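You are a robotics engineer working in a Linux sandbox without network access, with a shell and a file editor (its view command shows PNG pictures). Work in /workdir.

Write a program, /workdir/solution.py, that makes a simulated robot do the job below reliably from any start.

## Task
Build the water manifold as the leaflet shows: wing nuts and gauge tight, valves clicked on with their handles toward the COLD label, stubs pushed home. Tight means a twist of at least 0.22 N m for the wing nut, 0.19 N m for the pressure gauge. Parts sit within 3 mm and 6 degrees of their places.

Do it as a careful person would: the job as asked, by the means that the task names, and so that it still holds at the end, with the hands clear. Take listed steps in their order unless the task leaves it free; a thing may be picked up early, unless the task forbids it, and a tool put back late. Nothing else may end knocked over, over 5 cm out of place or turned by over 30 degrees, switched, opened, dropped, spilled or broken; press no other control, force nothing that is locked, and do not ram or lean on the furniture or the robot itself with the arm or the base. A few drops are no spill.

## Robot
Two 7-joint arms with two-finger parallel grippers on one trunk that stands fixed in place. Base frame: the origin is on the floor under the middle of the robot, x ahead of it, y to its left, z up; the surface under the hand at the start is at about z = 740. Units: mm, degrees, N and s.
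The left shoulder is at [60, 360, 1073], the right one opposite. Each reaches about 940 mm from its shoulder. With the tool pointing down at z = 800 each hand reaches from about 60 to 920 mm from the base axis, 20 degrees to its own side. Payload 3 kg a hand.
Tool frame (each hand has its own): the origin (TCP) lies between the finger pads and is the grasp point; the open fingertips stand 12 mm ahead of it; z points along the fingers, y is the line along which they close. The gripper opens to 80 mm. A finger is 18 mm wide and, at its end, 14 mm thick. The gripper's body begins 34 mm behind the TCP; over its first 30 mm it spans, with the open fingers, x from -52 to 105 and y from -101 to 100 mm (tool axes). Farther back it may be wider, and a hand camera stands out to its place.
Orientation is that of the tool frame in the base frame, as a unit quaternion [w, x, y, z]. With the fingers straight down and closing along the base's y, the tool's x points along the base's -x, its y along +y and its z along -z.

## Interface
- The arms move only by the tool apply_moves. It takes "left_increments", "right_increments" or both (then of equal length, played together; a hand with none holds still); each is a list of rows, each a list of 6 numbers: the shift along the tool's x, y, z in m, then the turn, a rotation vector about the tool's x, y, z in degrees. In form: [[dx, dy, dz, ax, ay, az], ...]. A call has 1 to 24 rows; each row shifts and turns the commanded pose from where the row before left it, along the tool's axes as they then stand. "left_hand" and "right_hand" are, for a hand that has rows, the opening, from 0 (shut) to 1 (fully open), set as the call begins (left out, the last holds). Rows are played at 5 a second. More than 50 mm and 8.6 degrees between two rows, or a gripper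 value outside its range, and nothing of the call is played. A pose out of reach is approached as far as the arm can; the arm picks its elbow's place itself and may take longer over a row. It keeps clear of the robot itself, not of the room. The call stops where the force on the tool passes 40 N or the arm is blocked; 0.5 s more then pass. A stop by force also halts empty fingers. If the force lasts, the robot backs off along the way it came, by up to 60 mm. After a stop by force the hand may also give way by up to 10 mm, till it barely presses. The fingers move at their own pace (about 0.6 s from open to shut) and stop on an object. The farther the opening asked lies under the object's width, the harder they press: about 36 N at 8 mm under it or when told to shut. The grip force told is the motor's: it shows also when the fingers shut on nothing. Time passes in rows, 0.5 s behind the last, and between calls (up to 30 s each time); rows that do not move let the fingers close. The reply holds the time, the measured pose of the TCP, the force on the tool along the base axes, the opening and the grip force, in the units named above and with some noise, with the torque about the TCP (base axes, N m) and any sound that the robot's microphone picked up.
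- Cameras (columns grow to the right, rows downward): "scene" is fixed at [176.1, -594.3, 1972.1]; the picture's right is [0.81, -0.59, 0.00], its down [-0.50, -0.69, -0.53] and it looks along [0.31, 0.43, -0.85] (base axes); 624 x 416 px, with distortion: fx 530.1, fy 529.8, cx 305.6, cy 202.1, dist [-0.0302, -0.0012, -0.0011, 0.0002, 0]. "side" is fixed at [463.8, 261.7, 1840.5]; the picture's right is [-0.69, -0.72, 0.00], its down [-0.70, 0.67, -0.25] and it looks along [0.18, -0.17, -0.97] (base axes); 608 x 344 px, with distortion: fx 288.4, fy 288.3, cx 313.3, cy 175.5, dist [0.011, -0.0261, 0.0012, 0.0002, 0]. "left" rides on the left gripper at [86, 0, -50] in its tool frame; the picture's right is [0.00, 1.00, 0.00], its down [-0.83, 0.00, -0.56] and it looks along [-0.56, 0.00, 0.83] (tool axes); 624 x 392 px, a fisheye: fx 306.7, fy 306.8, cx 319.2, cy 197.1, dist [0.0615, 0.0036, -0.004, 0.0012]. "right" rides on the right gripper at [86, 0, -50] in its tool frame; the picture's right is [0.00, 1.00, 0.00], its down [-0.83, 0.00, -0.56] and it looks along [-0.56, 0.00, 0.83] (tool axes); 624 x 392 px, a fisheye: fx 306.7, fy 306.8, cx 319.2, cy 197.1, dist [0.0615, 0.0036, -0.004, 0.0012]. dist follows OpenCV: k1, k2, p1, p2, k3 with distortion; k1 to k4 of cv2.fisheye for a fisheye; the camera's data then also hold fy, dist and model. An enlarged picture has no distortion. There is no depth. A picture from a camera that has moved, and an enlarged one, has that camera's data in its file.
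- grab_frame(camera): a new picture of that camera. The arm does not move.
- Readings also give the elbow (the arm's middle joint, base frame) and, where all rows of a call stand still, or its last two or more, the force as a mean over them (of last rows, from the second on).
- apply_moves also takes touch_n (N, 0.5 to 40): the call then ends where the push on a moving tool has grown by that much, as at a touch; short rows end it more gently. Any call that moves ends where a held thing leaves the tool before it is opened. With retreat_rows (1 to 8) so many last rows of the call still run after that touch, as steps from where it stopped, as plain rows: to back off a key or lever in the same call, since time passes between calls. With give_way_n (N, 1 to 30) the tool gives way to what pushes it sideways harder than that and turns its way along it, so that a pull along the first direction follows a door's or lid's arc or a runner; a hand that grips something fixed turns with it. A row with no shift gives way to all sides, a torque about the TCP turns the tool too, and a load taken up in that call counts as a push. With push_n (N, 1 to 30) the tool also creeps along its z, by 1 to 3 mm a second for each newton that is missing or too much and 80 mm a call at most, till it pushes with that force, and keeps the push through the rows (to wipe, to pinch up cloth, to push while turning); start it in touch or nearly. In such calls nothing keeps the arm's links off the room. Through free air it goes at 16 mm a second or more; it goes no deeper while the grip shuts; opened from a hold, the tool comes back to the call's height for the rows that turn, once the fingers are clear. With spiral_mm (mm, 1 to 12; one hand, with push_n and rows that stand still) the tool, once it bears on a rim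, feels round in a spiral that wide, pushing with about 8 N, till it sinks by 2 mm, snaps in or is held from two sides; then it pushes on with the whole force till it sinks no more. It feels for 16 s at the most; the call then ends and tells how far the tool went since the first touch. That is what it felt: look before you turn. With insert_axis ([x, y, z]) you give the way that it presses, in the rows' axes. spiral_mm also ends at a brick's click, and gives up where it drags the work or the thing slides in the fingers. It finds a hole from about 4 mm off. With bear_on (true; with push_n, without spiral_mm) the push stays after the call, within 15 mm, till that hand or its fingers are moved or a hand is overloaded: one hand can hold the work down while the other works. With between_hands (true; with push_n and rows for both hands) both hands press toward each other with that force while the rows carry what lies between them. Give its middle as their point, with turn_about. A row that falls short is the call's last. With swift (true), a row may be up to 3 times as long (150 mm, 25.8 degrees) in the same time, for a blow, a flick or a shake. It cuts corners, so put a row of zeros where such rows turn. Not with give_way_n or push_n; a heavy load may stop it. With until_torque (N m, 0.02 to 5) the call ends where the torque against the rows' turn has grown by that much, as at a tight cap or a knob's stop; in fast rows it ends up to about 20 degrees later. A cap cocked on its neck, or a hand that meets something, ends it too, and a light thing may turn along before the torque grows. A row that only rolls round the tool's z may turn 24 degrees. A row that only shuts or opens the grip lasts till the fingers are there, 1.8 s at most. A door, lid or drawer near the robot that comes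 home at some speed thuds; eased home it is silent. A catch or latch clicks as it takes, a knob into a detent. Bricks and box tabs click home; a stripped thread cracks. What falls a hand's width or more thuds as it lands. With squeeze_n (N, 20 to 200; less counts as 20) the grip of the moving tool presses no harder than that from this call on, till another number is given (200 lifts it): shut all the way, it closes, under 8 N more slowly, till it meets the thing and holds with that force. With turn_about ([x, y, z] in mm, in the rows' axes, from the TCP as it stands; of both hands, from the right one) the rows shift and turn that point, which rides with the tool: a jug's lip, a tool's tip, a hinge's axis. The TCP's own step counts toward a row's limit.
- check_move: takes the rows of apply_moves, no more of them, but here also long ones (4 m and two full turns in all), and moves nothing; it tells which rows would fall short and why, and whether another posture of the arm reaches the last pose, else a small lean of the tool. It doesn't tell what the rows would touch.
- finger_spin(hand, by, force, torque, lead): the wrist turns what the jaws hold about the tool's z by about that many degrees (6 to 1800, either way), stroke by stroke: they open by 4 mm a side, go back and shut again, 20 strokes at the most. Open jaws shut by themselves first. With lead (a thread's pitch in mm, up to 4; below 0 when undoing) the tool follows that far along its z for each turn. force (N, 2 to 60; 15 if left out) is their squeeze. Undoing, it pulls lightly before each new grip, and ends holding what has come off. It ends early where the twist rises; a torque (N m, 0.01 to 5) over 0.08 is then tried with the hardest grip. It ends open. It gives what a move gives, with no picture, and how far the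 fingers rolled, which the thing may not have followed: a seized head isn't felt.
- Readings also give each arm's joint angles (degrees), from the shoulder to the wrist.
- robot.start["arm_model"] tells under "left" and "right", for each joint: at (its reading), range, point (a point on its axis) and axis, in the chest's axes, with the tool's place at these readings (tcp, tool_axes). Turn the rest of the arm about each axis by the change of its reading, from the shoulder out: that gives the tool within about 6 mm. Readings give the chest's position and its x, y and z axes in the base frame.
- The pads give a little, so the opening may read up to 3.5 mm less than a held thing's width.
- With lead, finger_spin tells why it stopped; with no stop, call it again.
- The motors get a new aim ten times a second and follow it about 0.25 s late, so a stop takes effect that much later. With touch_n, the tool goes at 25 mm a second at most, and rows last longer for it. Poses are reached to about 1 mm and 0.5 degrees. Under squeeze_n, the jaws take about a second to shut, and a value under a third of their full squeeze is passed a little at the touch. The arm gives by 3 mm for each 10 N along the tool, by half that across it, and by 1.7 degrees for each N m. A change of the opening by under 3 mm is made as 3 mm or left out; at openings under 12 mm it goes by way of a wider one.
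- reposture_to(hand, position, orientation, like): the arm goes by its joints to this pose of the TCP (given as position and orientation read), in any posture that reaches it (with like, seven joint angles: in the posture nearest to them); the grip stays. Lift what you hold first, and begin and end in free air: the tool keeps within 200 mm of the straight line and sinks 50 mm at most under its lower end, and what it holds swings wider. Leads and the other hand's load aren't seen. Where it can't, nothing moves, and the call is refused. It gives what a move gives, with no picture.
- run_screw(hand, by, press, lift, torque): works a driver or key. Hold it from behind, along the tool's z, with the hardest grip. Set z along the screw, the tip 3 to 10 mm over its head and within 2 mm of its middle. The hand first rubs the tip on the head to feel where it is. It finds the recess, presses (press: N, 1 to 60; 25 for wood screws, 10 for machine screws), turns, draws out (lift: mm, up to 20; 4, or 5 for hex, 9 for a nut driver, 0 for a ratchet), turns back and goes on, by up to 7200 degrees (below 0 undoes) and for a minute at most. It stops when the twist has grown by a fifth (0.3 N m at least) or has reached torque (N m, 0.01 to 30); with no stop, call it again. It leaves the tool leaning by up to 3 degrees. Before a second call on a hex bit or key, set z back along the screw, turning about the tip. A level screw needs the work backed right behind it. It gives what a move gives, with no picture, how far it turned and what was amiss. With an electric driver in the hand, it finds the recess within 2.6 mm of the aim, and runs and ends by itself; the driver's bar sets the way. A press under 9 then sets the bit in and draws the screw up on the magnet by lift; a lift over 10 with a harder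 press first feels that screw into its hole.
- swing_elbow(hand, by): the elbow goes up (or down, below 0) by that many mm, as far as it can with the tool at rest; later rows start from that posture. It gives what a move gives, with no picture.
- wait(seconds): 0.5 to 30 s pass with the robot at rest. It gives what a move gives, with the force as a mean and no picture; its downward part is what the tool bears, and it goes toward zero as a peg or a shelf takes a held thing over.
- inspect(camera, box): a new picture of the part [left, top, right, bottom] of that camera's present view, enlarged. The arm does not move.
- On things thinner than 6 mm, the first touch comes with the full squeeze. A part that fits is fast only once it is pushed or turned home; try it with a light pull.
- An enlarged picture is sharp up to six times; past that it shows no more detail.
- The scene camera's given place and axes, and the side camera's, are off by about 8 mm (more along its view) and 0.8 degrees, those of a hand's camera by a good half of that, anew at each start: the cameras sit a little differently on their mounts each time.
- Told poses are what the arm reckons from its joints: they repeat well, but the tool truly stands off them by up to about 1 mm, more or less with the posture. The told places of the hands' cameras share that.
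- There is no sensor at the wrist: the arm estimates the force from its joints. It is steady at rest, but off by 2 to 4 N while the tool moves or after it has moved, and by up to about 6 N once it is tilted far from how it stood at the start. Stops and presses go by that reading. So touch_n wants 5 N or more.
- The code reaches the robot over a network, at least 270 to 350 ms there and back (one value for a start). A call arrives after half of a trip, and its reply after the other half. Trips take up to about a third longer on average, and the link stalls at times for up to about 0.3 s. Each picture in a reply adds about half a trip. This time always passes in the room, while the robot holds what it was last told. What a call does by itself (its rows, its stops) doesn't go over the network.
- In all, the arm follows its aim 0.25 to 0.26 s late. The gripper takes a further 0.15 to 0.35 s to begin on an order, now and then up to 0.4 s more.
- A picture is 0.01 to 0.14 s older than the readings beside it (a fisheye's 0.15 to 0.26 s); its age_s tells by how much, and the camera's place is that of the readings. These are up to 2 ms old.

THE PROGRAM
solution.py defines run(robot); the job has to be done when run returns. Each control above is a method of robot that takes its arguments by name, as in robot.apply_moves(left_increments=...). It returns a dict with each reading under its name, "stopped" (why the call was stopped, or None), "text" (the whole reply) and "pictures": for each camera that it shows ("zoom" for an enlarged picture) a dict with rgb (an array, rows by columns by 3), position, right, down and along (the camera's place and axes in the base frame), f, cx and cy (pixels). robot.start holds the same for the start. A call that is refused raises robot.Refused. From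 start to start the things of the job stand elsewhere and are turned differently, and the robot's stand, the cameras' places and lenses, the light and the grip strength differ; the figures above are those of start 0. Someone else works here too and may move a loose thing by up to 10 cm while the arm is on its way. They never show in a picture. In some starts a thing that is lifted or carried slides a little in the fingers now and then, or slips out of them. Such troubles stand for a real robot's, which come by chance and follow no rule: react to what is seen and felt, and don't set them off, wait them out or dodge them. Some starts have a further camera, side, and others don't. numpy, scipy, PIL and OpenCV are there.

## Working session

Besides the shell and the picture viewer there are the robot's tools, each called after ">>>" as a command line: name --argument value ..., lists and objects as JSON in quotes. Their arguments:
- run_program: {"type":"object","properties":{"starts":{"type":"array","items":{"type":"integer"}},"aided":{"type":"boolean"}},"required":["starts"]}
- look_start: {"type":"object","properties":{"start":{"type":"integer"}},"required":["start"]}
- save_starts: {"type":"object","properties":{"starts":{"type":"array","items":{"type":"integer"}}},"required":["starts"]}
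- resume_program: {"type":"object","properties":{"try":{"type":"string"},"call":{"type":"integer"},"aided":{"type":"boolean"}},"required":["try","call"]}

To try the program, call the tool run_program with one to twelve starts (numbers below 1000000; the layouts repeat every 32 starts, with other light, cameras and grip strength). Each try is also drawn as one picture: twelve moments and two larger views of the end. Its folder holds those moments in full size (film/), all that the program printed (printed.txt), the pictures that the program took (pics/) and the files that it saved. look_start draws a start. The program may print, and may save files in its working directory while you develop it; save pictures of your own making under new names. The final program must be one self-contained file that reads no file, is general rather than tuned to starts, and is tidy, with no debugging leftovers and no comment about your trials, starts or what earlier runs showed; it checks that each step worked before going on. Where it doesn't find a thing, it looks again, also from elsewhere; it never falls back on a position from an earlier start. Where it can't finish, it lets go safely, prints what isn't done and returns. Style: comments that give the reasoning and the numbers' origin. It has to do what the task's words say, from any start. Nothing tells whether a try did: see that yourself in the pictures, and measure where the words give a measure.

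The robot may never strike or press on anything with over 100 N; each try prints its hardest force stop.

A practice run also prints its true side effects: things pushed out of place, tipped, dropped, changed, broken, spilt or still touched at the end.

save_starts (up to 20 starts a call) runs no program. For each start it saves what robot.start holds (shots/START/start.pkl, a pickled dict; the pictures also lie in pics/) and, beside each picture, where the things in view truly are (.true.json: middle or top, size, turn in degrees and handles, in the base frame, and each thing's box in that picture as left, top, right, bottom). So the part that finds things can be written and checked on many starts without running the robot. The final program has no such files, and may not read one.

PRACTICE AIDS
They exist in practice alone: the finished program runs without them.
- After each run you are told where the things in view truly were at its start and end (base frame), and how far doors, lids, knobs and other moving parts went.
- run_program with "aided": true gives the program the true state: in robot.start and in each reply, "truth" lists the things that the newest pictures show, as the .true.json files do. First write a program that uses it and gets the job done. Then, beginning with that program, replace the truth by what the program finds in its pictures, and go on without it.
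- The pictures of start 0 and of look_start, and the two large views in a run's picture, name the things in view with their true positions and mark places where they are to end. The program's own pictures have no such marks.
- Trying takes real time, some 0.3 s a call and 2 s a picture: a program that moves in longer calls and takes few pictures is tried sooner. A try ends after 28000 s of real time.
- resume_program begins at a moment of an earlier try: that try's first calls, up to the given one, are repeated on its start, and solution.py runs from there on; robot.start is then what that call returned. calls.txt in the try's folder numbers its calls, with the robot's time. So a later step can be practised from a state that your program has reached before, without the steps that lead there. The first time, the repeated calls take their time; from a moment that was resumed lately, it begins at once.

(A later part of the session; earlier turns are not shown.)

```bash
cd /workdir; cat src/e_things.py src/g_kin.py src/h_arm.py
```

```text
# ---------------------------------------------------------------------------------------------
# Kinds of things: how they can lie, and where the fingers can pinch them
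# ---------------------------------------------------------------------------------------------

TABLE = 740
ROUND = range(0, 360, 15)
PLAY = 10       # the fingers open this much wider than what they take


class Pinch:
    """A point between two faces that lie width apart along the y of frame. A round one can be
    pinched from any side about the frame's z. The cost says how little it is liked. aligns: whether
    fingers that come askew turn the thing into line as they shut."""

    def __init__(self, frame, width, cost=0, sides=(0, 180), play=PLAY, aligns=False):
        self.frame, self.width, self.cost, self.sides = frame, width, cost, sides
        self.opening, self.aligns = width + play, aligns


class Put:
    """A way to set a thing down on the bench, the number of the rest that it then rolls into by
    itself, and that roll in the thing's own frame."""

    def __init__(self, kind, T, rest):
        self.T, self.rest = T, rest
        spin = offset(T, kind.rests[rest])[3:]
        radius = apply(np.array([T, kind.rests[rest]]), kind.shape.middle)[:, 2].mean()
        self.roll = inv(T) @ shift(*np.cross(spin, UP) * radius) @ kind.rests[rest]
        # The farther it has to roll, the less sure is where it ends.
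        self.cost = 4 * norm(spin) ** 0.5


class Kind:
    """rests: how it lies on a level top; leans: how else it is found, propped on something;
    lifts: how far above the bench; tips: how else it may be set down, each with the rest that it ends in.
    twins: the turns about its z after which it looks the same; doubles: the moves after which it
    nearly does; reversible: whether either end may be the lower."""

    def __init__(self, name, shape, count=1, rests=(np.eye(4),), pinches=(), leans=(), lifts=(0,),
                 twins=(0,), doubles=(), tips=(), reversible=False):
        self.name, self.shape, self.count, self.pinches, self.lifts = name, shape, count, pinches, lifts
        self.twins, self.doubles = turn('z', twins), doubles
        self.round = twins is ROUND
        # The moves that make another hold of a hold; a round thing is held with its y across the jaws.
        self.swaps = turn('z', [0, 180]) if self.round else self.twins
        if reversible:
            self.swaps = np.vstack([self.swaps, self.swaps @ shift(*2 * shape.middle) @ turn('y', 180)])
        placed = lambda R: self.grounded(R @ shift(*-shape.middle), 0)
        self.rests, self.leans = [placed(R) for R in rests], [placed(R) for R in leans]
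        self.puts = [Put(self, T, rest) for rest, T in enumerate(self.rests)]
        self.tips = [Put(self, placed(R), rest) for R, rest in tips]

    def grounded(self, T, level):
        return shift(z=level - apply(T, self.shape.corners)[..., 2].min(-1)) @ T

    def righting(self, T):
        """The rotation vector that leads from T to the nearest rest."""
        ups = np.vstack([(T @ self.twins)[:, :3, :3] @ rest[2, :3] for rest in self.rests])
        up = ups[ups[:, 2].argmax()]
        return unit(np.cross(up, UP)) * np.radians(angle(up, UP))


def manifold_kind(name, colour):
    bar = [Pinch(shift(x, 0, 14) @ turn('x', roll), BAR, abs(x) / 40)
           for x in (0, -25, 25, -50, 50) for roll in (0, 90)]
    # Only by the very end of a port can a manifold that lies on its side be righted.
    ports = [Pinch(shift(x, 0, z) @ turn('z', 90), 12.4, cost + abs(x) / 40)
             for x in PORTS[colour] for z, cost in ((35, 2), (46, 5))]
    return Kind(name, manifold_shape(colour), 1, turn('x', [0, 90, -90]), bar + ports,
                doubles=[turn('z', 180)])


def valve_kind(name, colour):
    # Lying, it rolls till the handle touches, 107 degrees from the top, unless something stops it.
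    lying = lambda roll, pitch=2: turn('y', pitch) @ turn('x', roll) @ turn('y', 90) @ turn('z', -90)
    body = [Pinch(shift(z=z), 24, cost, ROUND, aligns=True)
            for z, cost in ((3, 1), (8, 1), (28, 0.5), (48, 0), (52, 0.3), (55, 0.7))]
    ends = Pinch(shift(z=28) @ turn('x', 90), 56, 1.5)
    leans = ([lying(roll) for roll in (165, 70, 10)]
             + [lying(roll, pitch) for roll in (120, 80) for pitch in (14, -14)])
    tips = [(lying(roll * side), rest) for roll in (25, 45, 65, 85, 125, 145) for side, rest in ((1, 1), (-1, 2))]
    return Kind(name, valve_shape(colour), len(PORTS[colour]), [np.eye(4), lying(107), lying(-107)],
                body + [ends], leans, (0, 10), tips=tips,
                doubles=[shift(z=56) @ turn('y', 180), *turn('z', [45, -45, 110, -110, 180])])


def stub_kind(name, colour):
    return Kind(name, stub_shape(colour), len(PORTS[colour]), turn('y', [0, 90]),
                [Pinch(shift(z=z), 15.6, cost, ROUND) for z, cost in ((8, 0), (45, 1), (82, 0))],
                turn('y', [70, 45, 20]), (0, 8), ROUND, reversible=True)


BOARD = Kind('board', board_shape())
MANIFOLD = {BLUE: manifold_kind('cold manifold', BLUE), RED: manifold_kind('hot manifold', RED)}
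VALVE = {BLUE: valve_kind('blue valve', BLUE), RED: valve_kind('red valve', RED)}
STUB = {BLUE: stub_kind('blue stub', BLUE), RED: stub_kind('red stub', RED)}
# A strap that has fallen on its side or its back is pinched by a leg, and righted by way of standing on end.
STRAP = Kind('strap', strap_shape(), 2, [*turn('y', [0, 90, 180]), turn('x', 90)],
             [Pinch(shift(0, y, 13.5) @ turn('z', 90), 24, abs(y) / 40, aligns=True) for y in (0, -20, 20, -40, 40)]
             + [Pinch(shift(0, y, 6) @ turn('z', 90), 24, 4) for y in (-58, 58)]
             + [Pinch(shift(x, y, 8) @ turn('x', 90), 16, 4) for x in (-5, 5) for y in (-60, 60)], twins=(0, 180))
# The nut is pinched across its hub, with one finger between the wings, or from wing tip to wing tip.
# One that has fallen onto its wings is tipped over.
NUT = Kind('wing nut', nut_shape(), 2, turn('x', [0, 90, 122, 180]),
           [Pinch(shift(z=8), 17.8), Pinch(shift(z=7) @ turn('x', 90), 14, 2, play=28, aligns=True)]
           + [Pinch(shift(z=z) @ turn('z', 90), 43.6, cost) for z, cost in ((17, 0.5), (14, 3))],
           twins=(0, 180), tips=[(turn('x', 160), 2)])
GAUGE = Kind('gauge', gauge_shape(), 1, turn('y', [0, 180, 66, 90]),
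             [Pinch(shift(z=43), 50, 0, ROUND), Pinch(shift(z=7), 21, 1, ROUND),
              Pinch(shift(z=18), 20, 1, ROUND)], turn('y', [155, 20]), (0, 10), ROUND)
LEAFLET = Kind('leaflet', leaflet_shape())
RACK = Kind('rack', rack_shape())
PEG_BOARD = Kind('peg board', peg_board_shape(110, 50, (-80, 26), (0, 26), (80, 26), (-40, -26), (40, -26)))
STAND = Kind('gauge stand', peg_board_shape(30, 30, (0, 0)), twins=(0, 90, 180, 270))

# How far a thing may be from where it is believed to be: mm along, and radians about, the base axes.
LOOSE = np.array([10, 10, 6, 0.4, 0.4, 0.4])
FLAT = np.array([10, 10, 0.3, 0.002, 0.002, 0.3])


class Thing:
    def __init__(self, kind, T, give=LOOSE):
        self.kind, self.shape, self.T, self.give = kind, kind.shape, T, give
        self.riders = []        # the things fitted to it, which move with it
        self.places = []        # where it has been set down

    @property
    def middle(self):
        return apply(self.T, self.shape.middle)

    def put(self, T):
        move = T @ inv(self.T)
        for rider in self.riders:
            rider.T = move @ rider.T
        self.T = T

    def budge(self, step):
        self.put(nudge(self.T @ shift(*self.shape.middle), step) @ shift(*-self.shape.middle))

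    def copy(self, T, give):
        twin = Thing(self.kind, self.T, give)
        twin.riders = [Thing(rider.kind, rider.T) for rider in self.riders]
        twin.put(T)
        return twin


# ---------------------------------------------------------------------------------------------
# Reach
# ---------------------------------------------------------------------------------------------

def roll_of(T):
    """The turn about the vertical that, with the least possible lean added, gives a tool's pose."""
    x, y = T[..., :3, 0], T[..., :3, 1]
    return np.degrees(np.arctan2(-x[..., 1] - y[..., 0], y[..., 1] - x[..., 0]))


def lean_of(T):
    return np.degrees(np.arccos(np.clip(-T[..., 2, 2], -1, 1)))


class Reach:
    """What one arm can reach with its elbow up. The measures are taken from the arm's model: two
    links, whose joints' axes are cranked against them, and a wrist behind and beside the TCP."""
    UPPER, FORE, CRANKS, BEHIND, BESIDE = 326.6, 392.8, np.radians([14.6, 12.1]), 207, 88

    def __init__(self, start, hand):
        model = start['arm_model'][hand]
        self.side = 1 if hand == 'left' else -1
        self.shoulder = start['chest position'] + np.array(model['point'][0]) @ start['chest axes']
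        self.lo, self.hi = np.transpose(model['range'])
        self.middle = (self.lo[6] + self.hi[6]) / 2

    def stretch(self, tools, rise=0):
        """The least distance from the shoulder to the wrist, with the tool raised by rise mm."""
        gap, z = tools[..., :3, 3] + rise * UP - self.shoulder, tools[..., :3, 2]
        return np.hypot(norm(np.cross(gap, z)) - self.BESIDE, dot(gap, z) - self.BEHIND)

    def spans(self, tools):
        """Whether the elbow has play both ways at these poses, and where the hand comes from above."""
        low, high = self.stretch(tools), self.stretch(tools, 110)
        return (np.minimum(low, high) > 245) & (low < 712) & (high < 715)

    def middle_roll(self, points):
        """The tool's roll at which the last joint is about in mid-range."""
        return heading(points - self.shoulder) + self.side * self.middle

    def winding(self, tools):
        """How far the tool is rolled from there."""
        return wrap(roll_of(tools) - self.middle_roll(tools[..., :3, 3]))

    def posture(self, tools):
        """The places of elbow and wrist, the wrist's bend and the last joint's angle. The wrist lies
        on that side of the tool from which the forearm comes; a few rounds settle which that is."""
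        z = tools[..., :3, 2]
        crosswise = lambda v: v - dot(v, z)[..., None] * z
        root = tools[..., :3, 3] - self.BEHIND * z - self.shoulder
        out = unit(crosswise(root * [1, 1, 0]))
        corner = lambda a, b, d: np.arccos(np.clip((a * a + d * d - b * b) / (2 * a * d), -1, 1))
        for _ in range(5):
            wrist = root - self.BESIDE * out
            d, level = norm(wrist), unit(wrist * [1, 1, 0])
            toward = lambda slope: np.sin(slope)[..., None] * level + np.cos(slope)[..., None] * UP
            slope = np.arccos(wrist[..., 2] / d)
            forearm = toward(slope + corner(self.FORE, self.UPPER, d) + self.CRANKS[1])
            out = unit(crosswise(forearm) + 0.15 * out)
        elbow = self.UPPER * toward(slope - corner(self.UPPER, self.FORE, d))
        bend = np.degrees(np.arctan2(dot(forearm, out), dot(forearm, z)))
        last = self.side * np.degrees(np.arctan2(-dot(out, tools[..., :3, 1]), -dot(out, tools[..., :3, 0])))
        rough = self.middle + self.side * self.winding(tools)
        # Where the tool leans out past the forearm, the wrist is bent the other way.
        miss = wrap(last - rough)
        return elbow + self.shoulder, wrist + self.shoulder, np.where(np.abs(miss) < 70, bend, -bend), rough + miss

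    def headroom(self, tools, elbow, wrist, relief):
        """How far the wrist and the forearm, as a row of balls, stay above the things. The wrist's
        motor stands 80 mm to the inner side; the elbow that the arm picks may swing it by 25 degrees
        round the tool."""
        root = apply(tools, [0, 0, -self.BEHIND])
        back, inward = unit(wrist - root), self.side * unit(np.cross(wrist - root, tools[..., :3, 2]))
        motors = [root + np.hypot(self.BESIDE, 80) * (np.cos(a) * back + np.sin(a) * inward)
                  for a in np.arctan2(80, self.BESIDE) + np.radians([0, -25, 25])]
        forearm = [start + share * (elbow - start)
                   for start, share in ((motors[0], 0.17), (motors[0], 0.33), (wrist, 0.5), (wrist, 0.7))]
        return relief.balls_above(np.stack([root, (root + wrist) / 2, wrist, *motors, *forearm], -2))

    def strain(self, tools, relief):
        """How awkward the tool poses are, endless where they cannot be had. The arm picks its own
        elbow, so the last joint keeps a reserve; with a straight wrist its angle is anyone's guess."""
        costs, near = np.full(tools.shape[:-2], np.inf), self.spans(tools)
        tools = tools[near]
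        elbow, wrist, bend, last = self.posture(tools)
        reserve, stretch = np.minimum(last - self.lo[6], self.hi[6] - last), norm(wrist - self.shoulder)
        room = self.headroom(tools, elbow, wrist, relief)
        cost = (2 * ramp(reserve, 50, 20) ** 2 + 2 * ramp(bend, 25, 5) ** 2 + 2 * ramp(room, 25, 0) ** 2
                + 3 * ramp(stretch, 660, 712) ** 2 + 3 * ramp(stretch, 340, 260) ** 2)
        # The trunk stands about the base's axis.
        able = (room > 3) & (norm(wrist[..., :2]) > 230) & (reserve > 20) & (bend > 5) & (stretch < 712)
        costs[near] = np.where(able, cost, np.inf)
        return costs


# ---------------------------------------------------------------------------------------------
# One arm, its gripper and its camera
# ---------------------------------------------------------------------------------------------

def finger_corners(opening):
    """Both fingers as boxes in the tool frame: the tip and the thicker root."""
    h = opening / 2
    return [corners * [1, side, 1] for side in (1, -1)
            for corners in (box(9, (h, h + 14), (-5, 12)), box(10.5, (h + 1, h + 26), (-34, -5)))]


def rolls(degrees, stride=22.5, sink=0):
    """Rows that turn the tool about its own z, while it goes on along it by sink mm."""
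    n = int(np.ceil(abs(degrees) / stride))
    return [[0, 0, sink / n / 1000, 0, 0, degrees / n] for _ in range(n)]


class Arm:
    PARKED = [-10, -23, -18, 145, -8, 58, -23]      # the joints at the parking place, with the elbow up

    def __init__(self, robot, name):
        self.robot, self.name = robot, name
        self.reach = Reach(robot.start, name)
        self.lens = robot.start['pictures'][name]
        self.mount, self.wood = np.eye(4), None     # its camera's true place, and how it sees the bench
        self.park = shift(420, 560 * self.reach.side, 1050) @ DOWN
        self.load = self.hold = None                # the thing it holds, and the tool's pose in that thing
        self.clicked = False
        self.read(robot.start)
        self.aim = self.T                           # the commanded pose, from which rows start

    def read(self, reply):
        own = lambda key: np.array(reply[f'{self.name}_{key}'], float)
        self.T = pose(Rot.from_quat(np.roll(own('orientation'), -1)).as_matrix(), own('position'))
        self.opening, self.twist, self.joints = own('opening'), own('ft_torque')[2], own('joint angles')
        self.stopped = reply['stopped'] or 'out of reach' in reply['text']
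        self.clicked |= any(sound in reply['text'] for sound in ('click', 'snap'))

    def rows(self, path, stride=45, start=None):
        """Rows through the poses of path; a pose given twice makes a pause."""
        rows, T = [], self.aim if start is None else start
        for goal in path:
            step = offset(T, goal)
            n = int(np.ceil(max(norm(step[:3]) / stride, np.degrees(norm(step[3:])) / 8.4, 1)))
            poses = nudge(T, np.arange(n + 1)[:, None] / n * step)
            local = offset(np.eye(4), inv(poses[:-1]) @ poses[1:])
            rows += np.c_[local[:, :3] / 1000, np.degrees(local[:, 3:])].tolist()
            T = goal
        return rows

    def play(self, rows, opening=None, **options):
        """Plays the rows; False if they were cut short."""
        if opening is not None:
            options[f'{self.name}_hand'] = float(np.clip(opening / 80, 0, 1))
        for i in range(0, len(rows), 24):
            self.read(self.robot.apply_moves(**{f'{self.name}_increments': rows[i:i + 24]}, **options))
            for row in np.array(rows[i:i + 24]):
                self.aim = self.aim @ nudge(np.eye(4), np.r_[1000 * row[:3], np.radians(row[3:])])
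            if self.stopped or 'push_n' in options:
                self.aim = self.T
            if self.stopped:
                return False
        return True

    def move(self, *path, stride=45, **options):
        return self.play(self.rows(path, stride), **options)

    def rest(self, rows=1, **options):
        return self.play([[0.0] * 6] * rows, **options)

    def descend(self, goal, gentle, touch=8, **options):
        """Lines up over goal and comes straight down to it, unless it touches something. The last
        gentle mm go at 10 mm/s, so that the late stop adds only a few newtons."""
        height = self.aim[2, 3] - goal[2, 3]
        over, near = shift(z=height) @ goal, shift(z=min(height, gentle)) @ goal
        rows = self.rows([self.aim] * ('opening' in options) + [over, near]) + self.rows([goal], 2, near)
        return self.play(rows, touch_n=touch, **options)

    def unwind(self):
        """At the parking place: undoes the sideways drift that the elbow gathers over many moves."""
        if np.abs(self.joints - self.PARKED).max() > 12:
            orientation = np.roll(Rot.from_matrix(self.park[:3, :3]).as_quat(), 1)
            with contextlib.suppress(self.robot.Refused):
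                self.read(self.robot.reposture_to(hand=self.name, position=self.park[:3, 3].tolist(),
                                                  orientation=orientation.tolist(), like=self.PARKED))
                self.aim = self.T

    def way(self, A, B):
        """The cost of travel between poses, about a third of the seconds that it takes."""
        roll = np.abs(self.reach.winding(B) - self.reach.winding(A))
        return norm(B[..., :3, 3] - A[..., :3, 3]) / 700 + roll / 130

    def line(self, A, B):
        """Poses from A to B. Roll and lean change evenly as seen from the shoulder, so that the
        joints stay between their values at the ends; the line bends only to keep off the shoulder."""
        ends = np.array([A, B])
        facing = lambda points: turn('z', self.reach.middle_roll(points))
        outward = lambda points: (points - self.reach.shoulder) * [1, 1, 0]
        own = inv(facing(ends[:, :3, 3])) @ ends
        values = np.c_[ends[:, :3, 3], offset(turn('z', roll_of(own)) @ DOWN, own)[:, 3:], roll_of(own)]
        nearest = min(480, *norm(outward(ends[:, :3, 3])))
        for n in range(1, 80):
            p, lean, roll = np.split(np.linspace(*values, n + 1), [3, 6], 1)
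            p = p + unit(outward(p)) * np.maximum(nearest - norm(outward(p)), 0)[:, None]
            poses = pose(p=p) @ facing(p) @ nudge(turn('z', roll[:, 0]) @ DOWN, np.c_[0 * p, lean])
            steps = offset(poses[:-1], poses[1:])
            if norm(steps[:, :3]).max() < 38 and np.degrees(norm(steps[:, 3:])).max() < 8.3:
                break
        return poses

    def picture(self, point=None, radius=1000):
        """An enlarged picture of a ball in the room, or else of all that the camera sees."""
        size = np.array(self.lens['rgb'].shape[1::-1])
        local = UP if point is None else apply(inv(self.T @ CAMERA), point)
        # In a fisheye, pixels go with angles. Below 52 px the enlargement shows nothing more.
        middle = unit(local[:2]) * np.radians(angle(local, UP)) * self.lens['f']
        half = np.clip(np.arctan(radius / norm(local)) * self.lens['f'], 52, size[1] / 2 - 2)
        middle = np.clip(middle + [self.lens['cx'], self.lens['cy']], half, size - half)
        frame = np.r_[middle - half, middle + half].astype(int).tolist()
        view = View(self.robot.inspect(camera=self.name, box=frame)['pictures']['zoom'], self)
        # The pose that comes with a picture is steadier than the readings.
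        self.aim = view.tool
        return view
```

```bash
cd /workdir; cat src/i_plan.py
```

```text
# ---------------------------------------------------------------------------------------------
# Room to move. The hand comes to everything from straight above, so a map of heights is enough.
# ---------------------------------------------------------------------------------------------

def lattice(corners, spacing):
    """Points on the faces of a box."""
    low, high = corners.min(0), corners.max(0)
    axes = [np.linspace(a, b, int(np.ceil((b - a) / spacing)) + 1) for a, b in zip(low, high)]
    points = np.array(list(itertools.product(*axes)))
    return points[((points == low) | (points == high)).any(1)]


@functools.cache
def finger_points(opening):
    return np.vstack([lattice(corners, 5 if corners[:, 2].max() > 0 else 10)
                      for corners in finger_corners(opening)])


# The gripper's body, its plug, its camera with the stalk, and the last link, as the pictures show them.
BODY = np.vstack([lattice(box(20, 102, (-64, -34)), 15), lattice(box(31, 102, (-100, -64)), 26),
                  lattice(box((-52, -30), 16, (-83, -48)), 20), lattice(box((80, 106), 14, (-78, -49)), 15),
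                  lattice(box((30, 80), 10, (-100, -70)), 25), lathe((48, -112), (50, -150), sides=12)])
BODY_CORNERS = np.vstack([lattice(box(20, 102, (-34, -34)), 52), box(31, 102, (-100, -100))[::2],
                          [[106, 0, -49], [-52, 0, -48]]])


class Relief:
    """The height of things over the bench on a 2 mm grid."""
    STEP, LOW, SIZE = 2, np.array([150, -850]), np.array([600, 848])

    def __init__(self, things, under=None):
        heights = np.full(self.SIZE, TABLE, np.float32) if under is None else under.grown[0].copy()
        for thing in things:
            for hull in thing.shape.hulls:
                self._raise(heights, hull, thing.T)
        self.grown = {0: heights}

    def _raise(self, heights, hull, T):
        corners = apply(T, hull.points)
        (i, j), (k, m) = self.cells(corners.min(0)), self.cells(corners.max(0)) + 1
        x, y = np.meshgrid(np.arange(i, k), np.arange(j, m), indexing='ij')
        planes = np.unique(hull.equations.round(4), axis=0) @ inv(T)
        # Along each vertical, the piece lies under all its upper faces and over all its lower ones.
        room = -(np.stack([x, y], -1) * self.STEP + self.LOW) @ planes[:, :2].T - planes[:, 3] + 0.3
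        bound = room / np.where(np.abs(planes[:, 2]) < 1e-4, 1e-4, planes[:, 2])
        upper = planes[:, 2] > -1e-4
        top, bottom = bound[..., upper].min(-1), bound[..., ~upper].max(-1)
        heights[i:k, j:m] = np.maximum(heights[i:k, j:m], np.where(top >= bottom, top, 0))

    def cells(self, points):
        return np.clip((points[..., :2] - self.LOW) / self.STEP, 0, self.SIZE - 1).round().astype(int)

    def height(self, points, margin):
        """The greatest height within margin mm of the points."""
        if margin not in self.grown:
            shape = cv2.MORPH_ELLIPSE if margin < 20 else cv2.MORPH_RECT
            disc = cv2.getStructuringElement(shape, (2 * margin // self.STEP + 1,) * 2)
            self.grown[margin] = cv2.dilate(self.grown[0], disc)
        cells = self.cells(points)
        return self.grown[margin][cells[..., 0], cells[..., 1]]

    def above(self, points, margin):
        """By how much the lowest of each set of points clears it."""
        return (points[..., 2] - self.height(points, margin)).min(-1)

    def balls_above(self, middles):
        """The same for balls as thick as the arm's links, 55 mm in radius."""
        cells = self.cells(middles) // 4
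        return (middles[..., 2] - self._ball_floor[cells[..., 0], cells[..., 1]]).min(-1)

    def _ball_floor(self):
        squares = 55 ** 2 - np.add.outer(*[(4 * self.STEP * np.arange(-6, 7)) ** 2] * 2)
        coarse = cv2.dilate(self.grown[0], np.ones((7, 7)))[2::4, 2::4]
        return grey_dilation(coarse, footprint=squares > 0, structure=np.sqrt(np.abs(squares)))


# ---------------------------------------------------------------------------------------------
# Choosing how to hold a thing, and where to take it
# ---------------------------------------------------------------------------------------------

MOST_LEAN = 58  # beyond this the gripper's body meets the bench
HOME = shift(600, 0, TABLE)


class Holds:
    """Ways to hold one thing: the tool's poses in the room and in the thing's frame, the widths
    between the fingers, how far they open for it, and the costs."""

    def __init__(self, picks, tools, widths, openings, costs):
        self.picks, self.tools, self.widths, self.openings, self.costs = picks, tools, widths, openings, costs

    def __getitem__(self, index):
        return Holds(*(values[index] for values in vars(self).values()))

    def __len__(self):
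        return len(self.costs)

    def charged(self, costs):
        """With these costs added, the cheapest first, and without the impossible ones."""
        costs = self.costs + costs
        order = np.argsort(costs, kind='stable')[:np.isfinite(costs).sum()]
        return Holds(self.picks, self.tools, self.widths, self.openings, costs)[order]

    def unique(self):
        """Of the picks that leave the thing alike in the hand, the cheapest."""
        keys = (self.tools[:, :3] * [20, 20, 20, 0.5] + 0.3).round().reshape(-1, 12) + 0
        return self[np.sort(np.unique(keys, axis=0, return_index=True)[1])]

    def fitting(self, kind, T, lean, slip=0):
        """Those with which the thing can be put down at T, were it alone on the bench. A push may
        make the pads slip, so the fingers can ask for some room below."""
        leans = lean_of(T @ self.tools)
        holds = self.charged(np.where(leans < lean, (leans / 35) ** 2, np.inf))
        return holds.charged(crowding(shift(z=-slip) @ T @ holds.tools, holds.openings, Relief([Thing(kind, T)])))


def finger_room(tools, openings, relief, margin=2):
    room = np.zeros(len(tools))
    for opening in np.unique(openings):
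        chosen = np.broadcast_to(openings == opening, room.shape)
        room[chosen] = relief.above(apply(tools[chosen], finger_points(opening)), margin)
    return room


def crowding(tools, openings, relief):
    """The cost of poses for the lack of room about them; endless where the hand would touch."""
    body = apply(tools, BODY)
    fits = (finger_room(tools, openings, relief) > 0.9) & (relief.above(body, 6) > 3)
    return np.where(fits, 2 * ramp(relief.above(body, 16), 20, 0), np.inf)


def holds_on(thing, around, slews=(0,)):
    """The holds that a thing offers where it lies, among the things of the relief around, with the
    fingers askew by these angles."""
    kind, relief = thing.kind, Relief([thing], around)
    picks, lies, values = [np.zeros((0, 4, 4))], [np.zeros((0, 4, 4))], []
    for pinch, slew in itertools.product(kind.pinches, slews):
        frame = thing.T @ pinch.frame
        upright = abs(frame[2, 2]) > 0.97
        swings = shift(*frame[:3, 3]) @ turn('z', [slew / 2, slew]) @ shift(*-frame[:3, 3])
        if slew and (not pinch.aligns or upright and pinch.sides is ROUND
                     or around.above(apply(swings @ thing.T, thing.shape.skin[:200]), 0).min() < -4):
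            continue
        if pinch.sides is ROUND and not upright:
            frame = frame @ turn('z', heading(frame[2, :3]))        # so that one way to close is level
        frames = swings[1] @ frame @ turn('z', pinch.sides)
        poses = (frames[np.abs(frames[:, 2, 1]) < 0.45, None] @ turn('y', range(0, 360, 5))).reshape(-1, 4, 4)
        poses = poses[lean_of(poses) < MOST_LEAN]
        # Askew, the 18 mm wide fingers have to open further.
        opening = min((pinch.opening + 18 * abs(np.sin(np.radians(slew)))) / np.cos(np.radians(slew)), 80)
        picks.append(poses)
        lies.append(np.broadcast_to(swings[1] @ thing.T, poses.shape))
        values += [(pinch.width, opening, pinch.cost + abs(slew) / 25)] * len(poses)
    picks, lies, (widths, openings, costs) = np.vstack(picks), np.vstack(lies), np.reshape(values, (-1, 3)).T
    # To clear what lies below, the hand may stay higher as long as the pads still cover the pinch.
    lift = np.maximum(2 - finger_room(picks, openings, relief), 0)
    covered = (lift * np.abs(picks[:, 2, 0]) < 6.5) & (lift * -picks[:, 2, 2] < 9)
    picks = shift(z=lift) @ picks
    holds = Holds(picks, inv(lies) @ picks, widths, openings, costs + lift / 6)[covered]
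    # An upright hand is liked best, with level jaws and with room beside the fingers.
    awkward = (lean_of(holds.picks) / 40) ** 2 + 8 * np.abs(holds.picks[:, 2, 1])
    holds = holds.charged(crowding(holds.picks, holds.openings, relief) + awkward
                          + (finger_room(holds.picks, holds.openings, around, 6) < 0))
    if kind.round:
        holds.tools = turn('z', 90 - heading(holds.tools[:, :3, 1])) @ holds.tools
    k, swap = np.indices((len(holds), len(kind.swaps))).reshape(2, -1)
    holds = holds[k]
    holds.tools = kind.swaps[swap] @ holds.tools
    return holds


def rough_holds(thing, around):
    """Holds that will do to draw a thing along: the open fingers shut on whatever they get of it,
    or, less surely, the shut ones lean and bear on its middle with an edge."""
    leaning = lambda lean, x, z: shift(*thing.middle) @ turn('z', ROUND) @ turn('y', lean) @ DOWN @ shift(x, 0, z)
    wide = np.vstack([leaning(lean, x, 0) for lean in range(-45, 46, 5) for x in (0, -7, 7, -14, 14)])
    wide = shift(z=2.5 - finger_room(wide, 70, around)) @ wide
    caught = (np.abs(apply(inv(wide) @ thing.T, thing.shape.skin[:200])) < [7, 35, 9]).all(2).sum(1)
    costs = np.where(caught > 4, 4 - 4 * caught / (caught.max() + 1), np.inf)
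    shut = np.vstack([leaning(lean, 9 * np.sign(lean), -12) for lean in (25, -25, 12, -12, 40, -40)])
    shut = shift(z=-finger_room(shut, 0, Relief([thing]), 0)) @ shut
    costs = np.r_[costs + crowding(wide, 70, Relief([thing], around)),
                  6 + np.abs(lean_of(shut) - 25) / 10 + crowding(shift(z=2) @ shut, 0, around)]
    picks, openings = np.vstack([wide, shut]), np.repeat([70, 0], [len(wide), len(shut)])
    return Holds(picks, inv(thing.T) @ picks, openings, openings, costs).charged(0)


@functools.cache
def bare_holds(kind, rest):
    return holds_on(Thing(kind, HOME @ kind.rests[rest]), Relief([])).unique()


class Move:
    """One arm takes a thing at the pose pick, and brings it to end: into its seat, or else onto
    the bench, where it may roll."""

    def __init__(self, arm, thing, hold, end, seat, roll, cost):
        self.arm, self.thing, self.end, self.seat, self.roll, self.cost = arm, thing, end, seat, roll, cost
        self.pick, self.hold, self.width, self.opening = hold.picks, hold.tools, hold.widths, hold.openings


class Planner:
    """Plans for one thing, with all else staying as it is. Where no single move seats it, it is set
    down and taken anew; what each pose on the bench is worth is worked out backward from the seat."""
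    PAIRS = 20000       # of a hold and a pose, the most that are weighed at a time
    # How often it is set down, and how far askew the fingers may come at first; the surest way first.
    WAYS = [(0, [0]), (1, [0]), (2, [0]), (1, [25, -25, 50, -50]), (2, [25, -25, 50, -50])]

    def __init__(self, scene, arms, thing, seat=None):
        self.scene, self.arms, self.thing, self.kind, self.seat = scene, arms, thing, thing.kind, seat
        self.around = Relief(scene.without(thing))
        self.goal = scene.board.T @ seat.place if seat else thing.T
        self.worth = functools.cache(self._worth)

    def plan(self, ways=WAYS, step=np.eye(4)):
        """The first move of the best plan, in the first of these ways that will do; if asked, for
        the thing after a step along the bench."""
        for stops, slews in ways:
            holds, moves = holds_on(Thing(self.kind, step @ self.thing.T), self.around, slews), []
            holds = holds.charged(self.scene.distrust(holds.picks))
            for arm in self.arms:
                own = holds.charged(arm.reach.strain(holds.picks, self.around) + arm.way(arm.aim, holds.picks))
                moves += self.moves(arm, own.unique(), stops) if len(own) else []
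            if moves:
                return min(moves, key=lambda move: move.cost)

    def go_on(self, arm):
        """The same for the thing as the arm already holds it. With no seat, it is just put aside."""
        holds = Holds(arm.aim[None], arm.hold[None], *np.full((3, 1), arm.opening + PLAY))
        for stops in (0, 1, 2) if self.seat else (1,):
            moves = self.moves(arm, holds, stops)
            if moves:
                return min(moves, key=lambda move: move.cost)

    def drag(self):
        """Where the thing cannot be taken as it lies: an arm, its pose and opening for drawing the
        thing along the bench, and a short step after which it can be taken."""
        thing, relief = self.thing, Relief([self.thing], self.around)
        rough = rough_holds(thing, self.around)
        rough = rough.charged(self.scene.distrust(rough.picks))
        options = [(arm, rough.charged(arm.reach.strain(rough.picks, relief))[:60]) for arm in self.arms]
        outline = apply(thing.T, thing.shape.skin[:150])
        # The ways that lead toward the middle of the bench come first.
        ways = sorted(turn('z', range(0, 360, 20))[:, :3, 0], key=lambda way: way @ (thing.middle - HOME[:3, 3]))
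        for length, way in itertools.product((60, 100, 30), ways):
            path, step = outline + np.linspace(10, length + 8, 12)[:, None, None] * way, shift(*length * way)
            if self.around.height(path, 2).max() > TABLE or not self.scene.bench(*path[-1].T[:2], 20).all():
                continue
            able = []
            for arm, holds in options:
                ends = [shift(*share * length * way + UP) @ holds.picks for share in (0.33, 0.67, 1)]
                holds = holds.charged(np.max([arm.reach.strain(tools, self.around)
                                              + crowding(tools, holds.openings, self.around) for tools in ends], 0))
                able += [(holds.costs[0], arm, holds[0])] if len(holds) else []
            if able and self.plan(step=step):
                _, arm, hold = min(able, key=lambda option: option[0])
                return arm, thing, hold.picks, hold.openings, step

    def moves(self, arm, holds, stops):
        """The best move to each way of putting the thing down, after a closer look at the room."""
        moves, seat = [], None if stops else self.seat
        for put, able, ends, costs in self.onward(arm, holds, stops, self.kind.puts + self.kind.tips):
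            costs = costs + able.costs + arm.way(able.picks, ends[:, None] @ able.tools)
            e, k = np.unravel_index(np.argsort(costs, None)[:min(200, np.isfinite(costs).sum())], costs.shape)
            costs = costs[e, k] + crowding(ends[e] @ able.tools[k], able.openings[k], self.around)
            moves += [Move(arm, self.thing, able[k[i]], ends[e[i]], seat, put.roll, costs[i])
                      for i in np.argsort(costs)[:1] if np.isfinite(costs[i])]
        return moves

    def onward(self, arm, holds, stops, puts):
        """Each way in which the held thing can be put down next, with the holds that allow it, the
        thing's poses there, and for each pair of these the cost from there to the end."""
        if not stops:
            return [(self.kind.puts[0], *self.into_seat(arm, holds))]
        return [(put, *self.onto_bench(arm, holds, put, self.worth(put.rest, stops - 1))) for put in puts]

    def into_seat(self, arm, holds):
        seat, ends = self.seat, self.goal @ turn('z', self.seat.turns)
        holds = holds.fitting(self.kind, self.goal, seat.lean, seat.slip)[:self.PAIRS // 4 // len(ends)]
        tools = ends[:, None] @ holds.tools
        costs = arm.reach.strain(tools, self.around) + seat.blindness(self.scene.board, tools)
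        able = np.isfinite(costs)
        tools, openings = tools[able], np.broadcast_to(holds.openings, able.shape)[able]
        # The camera has to see the place where the part goes in.
        mouth = apply(self.goal, [0, 0, seat.depth + 4])
        eyes = apply(shift(z=seat.depth + 10) @ tools, CAMERA[:3, 3])
        sight = mouth + np.linspace(0.25, 1, 20)[:, None] * (eyes[:, None] - mouth)
        costs[able] += (crowding(shift(z=-seat.slip) @ tools, openings, self.around)
                        + (finger_room(tools, openings, self.around, 6) < 0) + 2 * (self.around.above(sight, 6) < 0))
        return holds, ends, costs

    def onto_bench(self, arm, holds, put, worth):
        ends, able = self.places[0] @ HOME @ put.T, np.isfinite(worth)
        skin = self.kind.shape.skin[:80]
        able[able] = self.around.height(apply(ends[able], np.vstack([skin, apply(put.roll, skin)])), 30).max(1) <= TABLE
        holds = holds[:len(holds) * able.any()].fitting(self.kind, HOME @ put.T, MOST_LEAN)
        holds = holds[:self.PAIRS // max(able.sum(), 1)]
        return holds, ends[able], put.cost + worth[able, None] + self.effort(arm, ends[able, None] @ holds.tools)

    def effort(self, arm, tools):
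        """The arm's strain, with a rough look at the room for its hand."""
        costs = arm.reach.strain(tools, self.around)
        able = np.isfinite(costs)
        costs[able] += np.where(self.around.above(apply(tools[able], BODY_CORNERS), 26) > 0, 0, np.inf)
        return costs

    def taking(self, arm, holds):
        """For each of the places, the cost of the best of these holds on a thing that lies there."""
        places = self.places[0]
        costs = holds.costs + self.effort(arm, places[:, :, None] @ holds.picks)
        best = holds[costs.argmin(2).ravel()]
        room = crowding(places.reshape(-1, 4, 4) @ best.picks, best.openings, self.around)
        return costs.min(2) + room.reshape(places.shape[:2])

    def _worth(self, rest, stops):
        """For each of the places, the least cost of seating the thing from there."""
        detours = self.places[1]
        if not self.seat:
            return detours
        worth = np.full(detours.shape, np.inf)
        for arm in self.arms:
            for _, holds, _, costs in self.onward(arm, bare_holds(self.kind, rest), stops, self.kind.puts):
                holds = holds.charged(costs.min(0, initial=np.inf))[:self.PAIRS // max(detours.size, 1)]
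                if len(holds):
                    worth = np.minimum(worth, self.taking(arm, holds))
        if self.kind.round and abs(self.kind.rests[rest][2, 2]) > 0.99:
            worth[:] = worth.min(1, keepdims=True)
        return worth + detours

    def places(self):
        """Steps from HOME to bare places well apart from each other, in all turns; and what it costs
        to go by them."""
        points = np.array(list(itertools.product(range(380, 800, 15), range(-600, 601, 15), [TABLE])), float)
        points = points[self.scene.bench(*points.T[:2], 80) & (self.around.height(points, 50) <= TABLE)]
        # A roomy place is preferred, and one from which the thing has not had to be moved before.
        detour = ((norm((points - self.goal[:3, 3])[:, :2]) + norm((points - self.thing.middle)[:, :2])) / 500
                  + (self.around.height(points, 70) > TABLE)
                  + sum(2 * (norm((points - place)[:, :2]) < 40) for place in self.thing.places))
        spots, left = [], detour.copy()
        while len(spots) < 12 and np.isfinite(left).any():
            spots.append(left.argmin())
            left[norm(points - points[spots[-1]]) < 60 + 5 * len(spots)] = np.inf
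        places = pose(p=points[spots])[:, None] @ turn('z', range(0, 360, 20)) @ inv(HOME)
        return places, np.broadcast_to(detour[spots, None], places.shape[:2])
```

```bash
cd /workdir; sed -n 1,290p src/j_job.py
```

```text
# ---------------------------------------------------------------------------------------------
# The leaflet
# ---------------------------------------------------------------------------------------------

class Thread:
    """pitch, and travel from the first turn to the seat, in mm; torque: what counts as tight.
    The fingers hold width mm at a height, asking for the opening grip, and go back at clear."""

    def __init__(self, pitch, travel, torque, height, width, grip, clear):
        self.pitch, self.travel, self.torque = pitch, travel, torque
        self.height, self.width, self.grip, self.clear = height, width, grip, clear


# The nut is held by its hub, with the wings between the pads, so that it cannot slip far. The gauge
# seats hard, so it is held lightly: the pads slip before its thread can suffer.
NUT_THREAD = Thread(pitch=1.25, travel=8.5, torque=0.22, height=16.5, width=17.8, grip=0, clear=56)
GAUGE_THREAD = Thread(pitch=1.4, travel=5.8, torque=0.19, height=43, width=50, grip=46.5, clear=60)


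class Seat:
    """The place on the board for one thing, which sinks in by depth mm after it meets the rim.
    lean: how far the hand may lean there; turns: how the thing may be turned in it; on: the seat
    of the part that it sits on; push: whether it has to be pushed home; handle: whether it can
    swivel in its seat, and has a handle that is to point to the COLD label."""

    def __init__(self, name, kind, at, depth, lean, turns=(0,), on=None, thread=None, push=False, handle=False):
        self.name, self.kind, self.place, self.depth, self.lean = name, kind, shift(*at), depth, lean
        self.turns, self.on, self.thread, self.push, self.handle = turns, on, thread, push, handle
        self.slip = 4 if push else 0
        self.swivels = handle or turns is ROUND
        self.thing, self.fast, self.askew = None, not (thread or push), 0

    @property
    def done(self):
        # The task allows 6 degrees; the rest is left for the error of sight, and for the stub's rubbing.
        return bool(self.thing) and self.fast and abs(self.askew) < 2.5

    def nearest(self, board, T):
        """The pose in this seat that is most like T."""
        spin = heading((inv(board.T @ self.place) @ T)[:3, 0])
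        if self.turns is not ROUND:
            spin = min(self.turns, key=lambda allowed: abs(wrap(allowed - spin)))
        return board.T @ self.place @ turn('z', spin)

    def lodged(self, board, T):
        """The same, but at any stage of being screwed down, pushed home or set straight."""
        own = inv(board.T @ self.place) @ T
        height = np.clip(own[2, 3], -self.thread.travel if self.thread else 0, 8 * self.push)
        return shift(z=height) @ self.nearest(board, T) @ turn('z', self.handle * heading(own[:3, 0]))

    def admits(self, board, T):
        """Whether a thing at T is lodged here, by the task's 3 mm and 6 degrees."""
        middle = shift(*self.kind.shape.middle)
        miss = offset(self.lodged(board, T) @ middle, T @ middle)
        return norm(miss[:3]) < 3 and np.degrees(norm(miss[3:])) < 6

    def blindness(self, board, tools):
        """The cost of tool poses from which the camera sees little of the handle, or nothing."""
        aside = angle(tools[..., :2, 0], -board.T[:2, 1]) * self.handle
        return np.where(aside < 80, ramp(aside, 30, 80), np.inf)


def leaflet():
    """The steps in their order, each a list of seats."""
    lanes, names = {BLUE: -LANE, RED: LANE}, {BLUE: 'cold', RED: 'hot'}
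    ends = {-STUD: 'closed', STUD: 'inlet'}
    port_top = CRADLE_FLOOR + PORT_TOP
    manifolds = {colour: Seat(f'{names[colour]} manifold', MANIFOLD[colour], (0, y, CRADLE_FLOOR), 12, 35)
                 for colour, y in lanes.items()}
    straps = [Seat(f'strap at the {end} end', STRAP, (x, 0, STUD_TOP - 30), 19, 35, (0, 180))
              for x, end in ends.items()]
    nuts = [Seat(f'wing nut at the {end} end', NUT, (x, 0, STUD_TOP - 5.5), 5.5, 46, ROUND, thread=NUT_THREAD)
            for x, end in ends.items()]
    gauge = Seat('gauge', GAUGE, (GAUGE_PORT, -LANE, port_top - 7.7), 7.7, 46, ROUND, manifolds[BLUE], GAUGE_THREAD)
    valves, stubs = [], []
    for colour, y in lanes.items():
        for number, x in enumerate(PORTS[colour], 1):
            valves.append(Seat(f'{names[colour]} valve {number}', VALVE[colour], (x, y, port_top - 14), 14, 20,
                               on=manifolds[colour], push=True, handle=True))
            stubs.append(Seat(f'{names[colour]} stub {number}', STUB[colour], (x, y, port_top + 22), 20, 50,
                              ROUND, on=valves[-1], push=True))
    return [list(manifolds.values()), straps, nuts, [gauge], valves, stubs]


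# ---------------------------------------------------------------------------------------------
# The work
# ---------------------------------------------------------------------------------------------

# Places on its own half of the bench that a hand's camera looks at, and the hand's yaw and tilt.
SURVEY = [(500, 480, 0, 30), (640, 330, 70, 8), (780, 170, 0, 14), (520, 130, -80, 14), (740, 450, -170, 16)]

# Like LOOSE and FLAT: for a thing in the fingers that has stayed put or has slid, for one in its
# seat, and for one that has just been seen.
FIRM = np.array([0.8, 0.8, 0.3, 0.02, 0.02, 0.04])
HELD = np.array([3, 3, 3, 0.1, 0.1, 0.1])
SEATED = np.array([0.7, 0.7, 3, 0.03, 0.03, 0.15])
STILL = np.array([1, 1, 0.4, 0.004, 0.004, 0.01])


class Setback(Exception):
    """Something went otherwise than planned."""


class Job:
    SETBACKS = 8        # in one step, before it is given up

    def __init__(self, robot):
        self.arms = [Arm(robot, 'left'), Arm(robot, 'right')]
        self.scene, self.steps, self.surveys = Scene(), leaflet(), 0

    def run(self):
        try:
            for seats in self.steps:
                self.do(seats)
        except Setback:
            print('Not done:', ', '.join(seat.name for seats in self.steps for seat in seats if not seat.done))
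        for arm in self.arms:
                self.free_hand(arm)
                self.fly(arm, arm.park)

    def do(self, seats):
        """One step of the leaflet. After a setback the hands are freed and all is looked at again."""
        for setbacks in range(self.SETBACKS + 1):
            try:
                if setbacks or not self.surveys:
                    for arm in self.arms:
                        self.free_hand(arm)
                    self.survey()
                # A part may be dragged, and set down twice on its way, and then has to be made fast.
                for _ in range(6 * len(seats) + 1):
                    if not self.advance(seats):
                        return
                raise Setback('the step does not come to an end')
            except Exception as setback:    # a refused call, or a fit that fails outright, is one as well
                print('Setback:', setback if isinstance(setback, Setback) else repr(setback))
        raise Setback('too many setbacks')

    def advance(self, seats):
        """Does the next thing that the seats need; False if they need nothing more."""
        if not self.scene.of(BOARD):
            raise Setback('the board is not found')
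        for seat, thing in itertools.product(seats, self.scene.loose()):
            if not seat.thing and thing.kind is seat.kind and seat.admits(self.scene.board, thing.T):
                self.note_seated(seat, thing)
        seats = [seat for seat in seats if not seat.done]
        seat = next((seat for seat in seats if seat.thing), None)
        if seat and seat.thread:
            self.tighten(seat)
        elif seat:
            self.swivel(seat) if seat.fast else self.press(seat)
        elif seats:
            self.bring(seats)
        return bool(seats)

    def bring(self, seats):
        """Takes a part into one of the empty seats or toward it, setting it down as seldom as can be."""
        first = {seat.kind: seat for seat in reversed(seats)}
        planners = [Planner(self.scene, self.arms, thing, first[thing.kind])
                    for thing in self.scene.loose() if thing.kind in first]
        # The nearest come first, as they may be in the way of the others.
        planners.sort(key=lambda planner: norm(planner.thing.middle - planner.goal[:3, 3]))
        for way, planner in itertools.product(Planner.WAYS, planners):
            move = planner.plan([way])
            if move:
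                move = self.pick(planner, move)
                if move:
                    move = self.carry(planner, move)
                    self.insert(move) if move.seat else self.set_down(move)
                    self.scene.failed.pop()
                return
        for drag in filter(None, map(Planner.drag, planners)):
            return self.drag(*drag)
        raise Setback(f'{"no way to bring" if planners else "no part found for"} the {seats[0].name}')

    # Looking

    def survey(self):
        """Looks the bench over with both hands, each time from other places, and once more if a
        part is missing."""
        for _ in range(2):
            dx, dy, share = [(0, 0, 1), (-20, -60, 0.75), (20, 50, 0.55)][self.surveys % 3]
            views = []
            for arm in self.arms:
                own = []
                for x, y, yaw, tilt in SURVEY:
                    side = arm.reach.side
                    camera = (shift(x + dx, (y + dy) * side, TABLE) @ turn('z', share * yaw * side)
                              @ turn('y', tilt) @ DOWN @ pose(CAMERA[:3, :3]) @ shift(z=-435))
                    self.travel(arm, camera @ inv(CAMERA), opening=80)
                    own.append(arm.picture())
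                if not self.surveys:
                    sight_fingers(own)
                views += own
            self.scene.update(views) if self.surveys else self.scene.begin(views)
            self.surveys += 1
            if not any(kind.pinches or kind is BOARD for kind in self.scene.missing()):
                return

    def see_board(self, view, give):
        if not self.scene.follow_board([view], give):
            raise Setback('the board is not where it was')

    def see_loose(self, arm, thing):
        if not self.scene.follow(thing, arm.picture(thing.middle, thing.shape.radius + 30)):
            raise Setback(f'the {thing.kind.name} is not where it was')

    def see_load(self, arm, view):
        """Measures how the thing sits in the fingers. It can slide there, and turn about the line
        along which they close; but one picture tells depth badly, so that has to show clearly."""
        thing, others = arm.load, self.scene.without(arm.load)
        start = lambda swing, give: thing.copy(view.tool @ turn('y', swing) @ inv(arm.hold), give)
        fits = [refined(start(0, FIRM), [view], others, (3, 2)), refined(start(0, HELD), [view], others, (6, 3))]
        if best_of(fits)[0] < GOOD:
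            fits += [refined(start(swing, LOOSE), [view], others, (10, 5)) for swing in (0, 20, -20)]
        score, found = best_of(fits, fits[0][1], -0.05)
        if score < POOR:
            raise Setback(f'the {thing.kind.name} is not seen in the fingers')
        thing.put(found.T)
        arm.hold = inv(thing.T) @ view.tool

    def see_seated(self, arm, seat, thing):
        """Checks that the thing is lodged in its seat; if not, it counts as loose."""
        board, others = self.scene.board, self.scene.without(thing)
        if seat.thing:
            board.riders.remove(thing)
            seat.thing = None
        within = inv(board.T) @ thing.T
        view = arm.picture(thing.middle, thing.shape.radius + 45)
        self.see_board(view, FLAT)
        fits = []
        for spin in sorted(wrap(np.arange(0, 360 / len(thing.kind.twins), 15)), key=abs) if seat.swivels else [0]:
            fits.append(refined(thing.copy(board.T @ within @ turn('z', spin), SEATED), [view], others, (5, 2)))
            if fits[-1][0] > GOOD:
                break
        score, found = best_of(fits, fits[0][1], -0.05)
        thing.put(found.T)
        # Steel that is seen at a slant mirrors the wood, so clear edges will do without the colour.
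        if score < POOR and edge_score(thing, [view], others) < SHARP or not seat.admits(board, thing.T):
            raise Setback(f'the {seat.name} does not sit right')
        self.note_seated(seat, thing)

    def note_seated(self, seat, thing):
        board = self.scene.board
        seat.thing, thing.T = thing, seat.lodged(board, thing.T)
        board.riders.append(thing)
        miss = offset(seat.nearest(board, thing.T), thing.T)
        seat.askew = np.degrees(miss[5])
        # A push fit that has not taken stands 5 mm proud.
        seat.fast &= bool(miss[2] < 3.3)

    # Moving

    def fly(self, arm, goal, **options):
        """Takes the tool straight up, and across to a safe height above goal."""
        outline = np.vstack([BODY, finger_points(40)]
                            + ([apply(inv(arm.hold), arm.load.shape.skin[:200])] if arm.load else []))
        poses = arm.line(arm.aim, goal)
        points, relief = apply(poses, outline), Relief(self.scene.without(arm.load))
        # The hand also stays over any small part that someone may have put in its way.
        room = np.min([relief.above(points, 30) - 25, points[..., 2].min(1) - TABLE - 75,
                       arm.reach.headroom(poses, *arm.reach.posture(poses)[:2], relief) - 20], 0)
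        heights = poses[:, 2, 3] - np.minimum(room, 0)
        poses[:, 2, 3] = np.minimum(np.maximum.accumulate(heights), np.maximum.accumulate(heights[::-1])[::-1])
        rise = [poses[0]] * 2 if poses[0, 2, 3] > arm.aim[2, 3] + 3 else []
        if not arm.move(*rise, *poses[1:], poses[-1], **options):
            raise Setback(f'the {arm.name} hand was stopped on its way')

    def rise(self, arm, **options):
        self.fly(arm, arm.aim, **options)

    def travel(self, arm, goal, **options):
        """Flies to goal once the other arm is parked. An arm whose elbow has drifted is parked too."""
        for other in self.arms:
            away = other is not arm and norm((other.aim - other.park)[:2, 3]) > 20
            if away or other is arm and not arm.load and abs(arm.joints[2]) > 50:
                self.fly(other, other.park)
                other.unwind()
        self.fly(arm, goal, **options)

    def pick(self, planner, move):
        """Takes hold of the thing by a plan that is made anew from a close picture, if there still is one."""
        thing = move.thing
        for _ in range(3):
            planned = move
            self.travel(move.arm, move.pick, opening=80)
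            self.see_loose(move.arm, thing)
            move = planner.plan()
```

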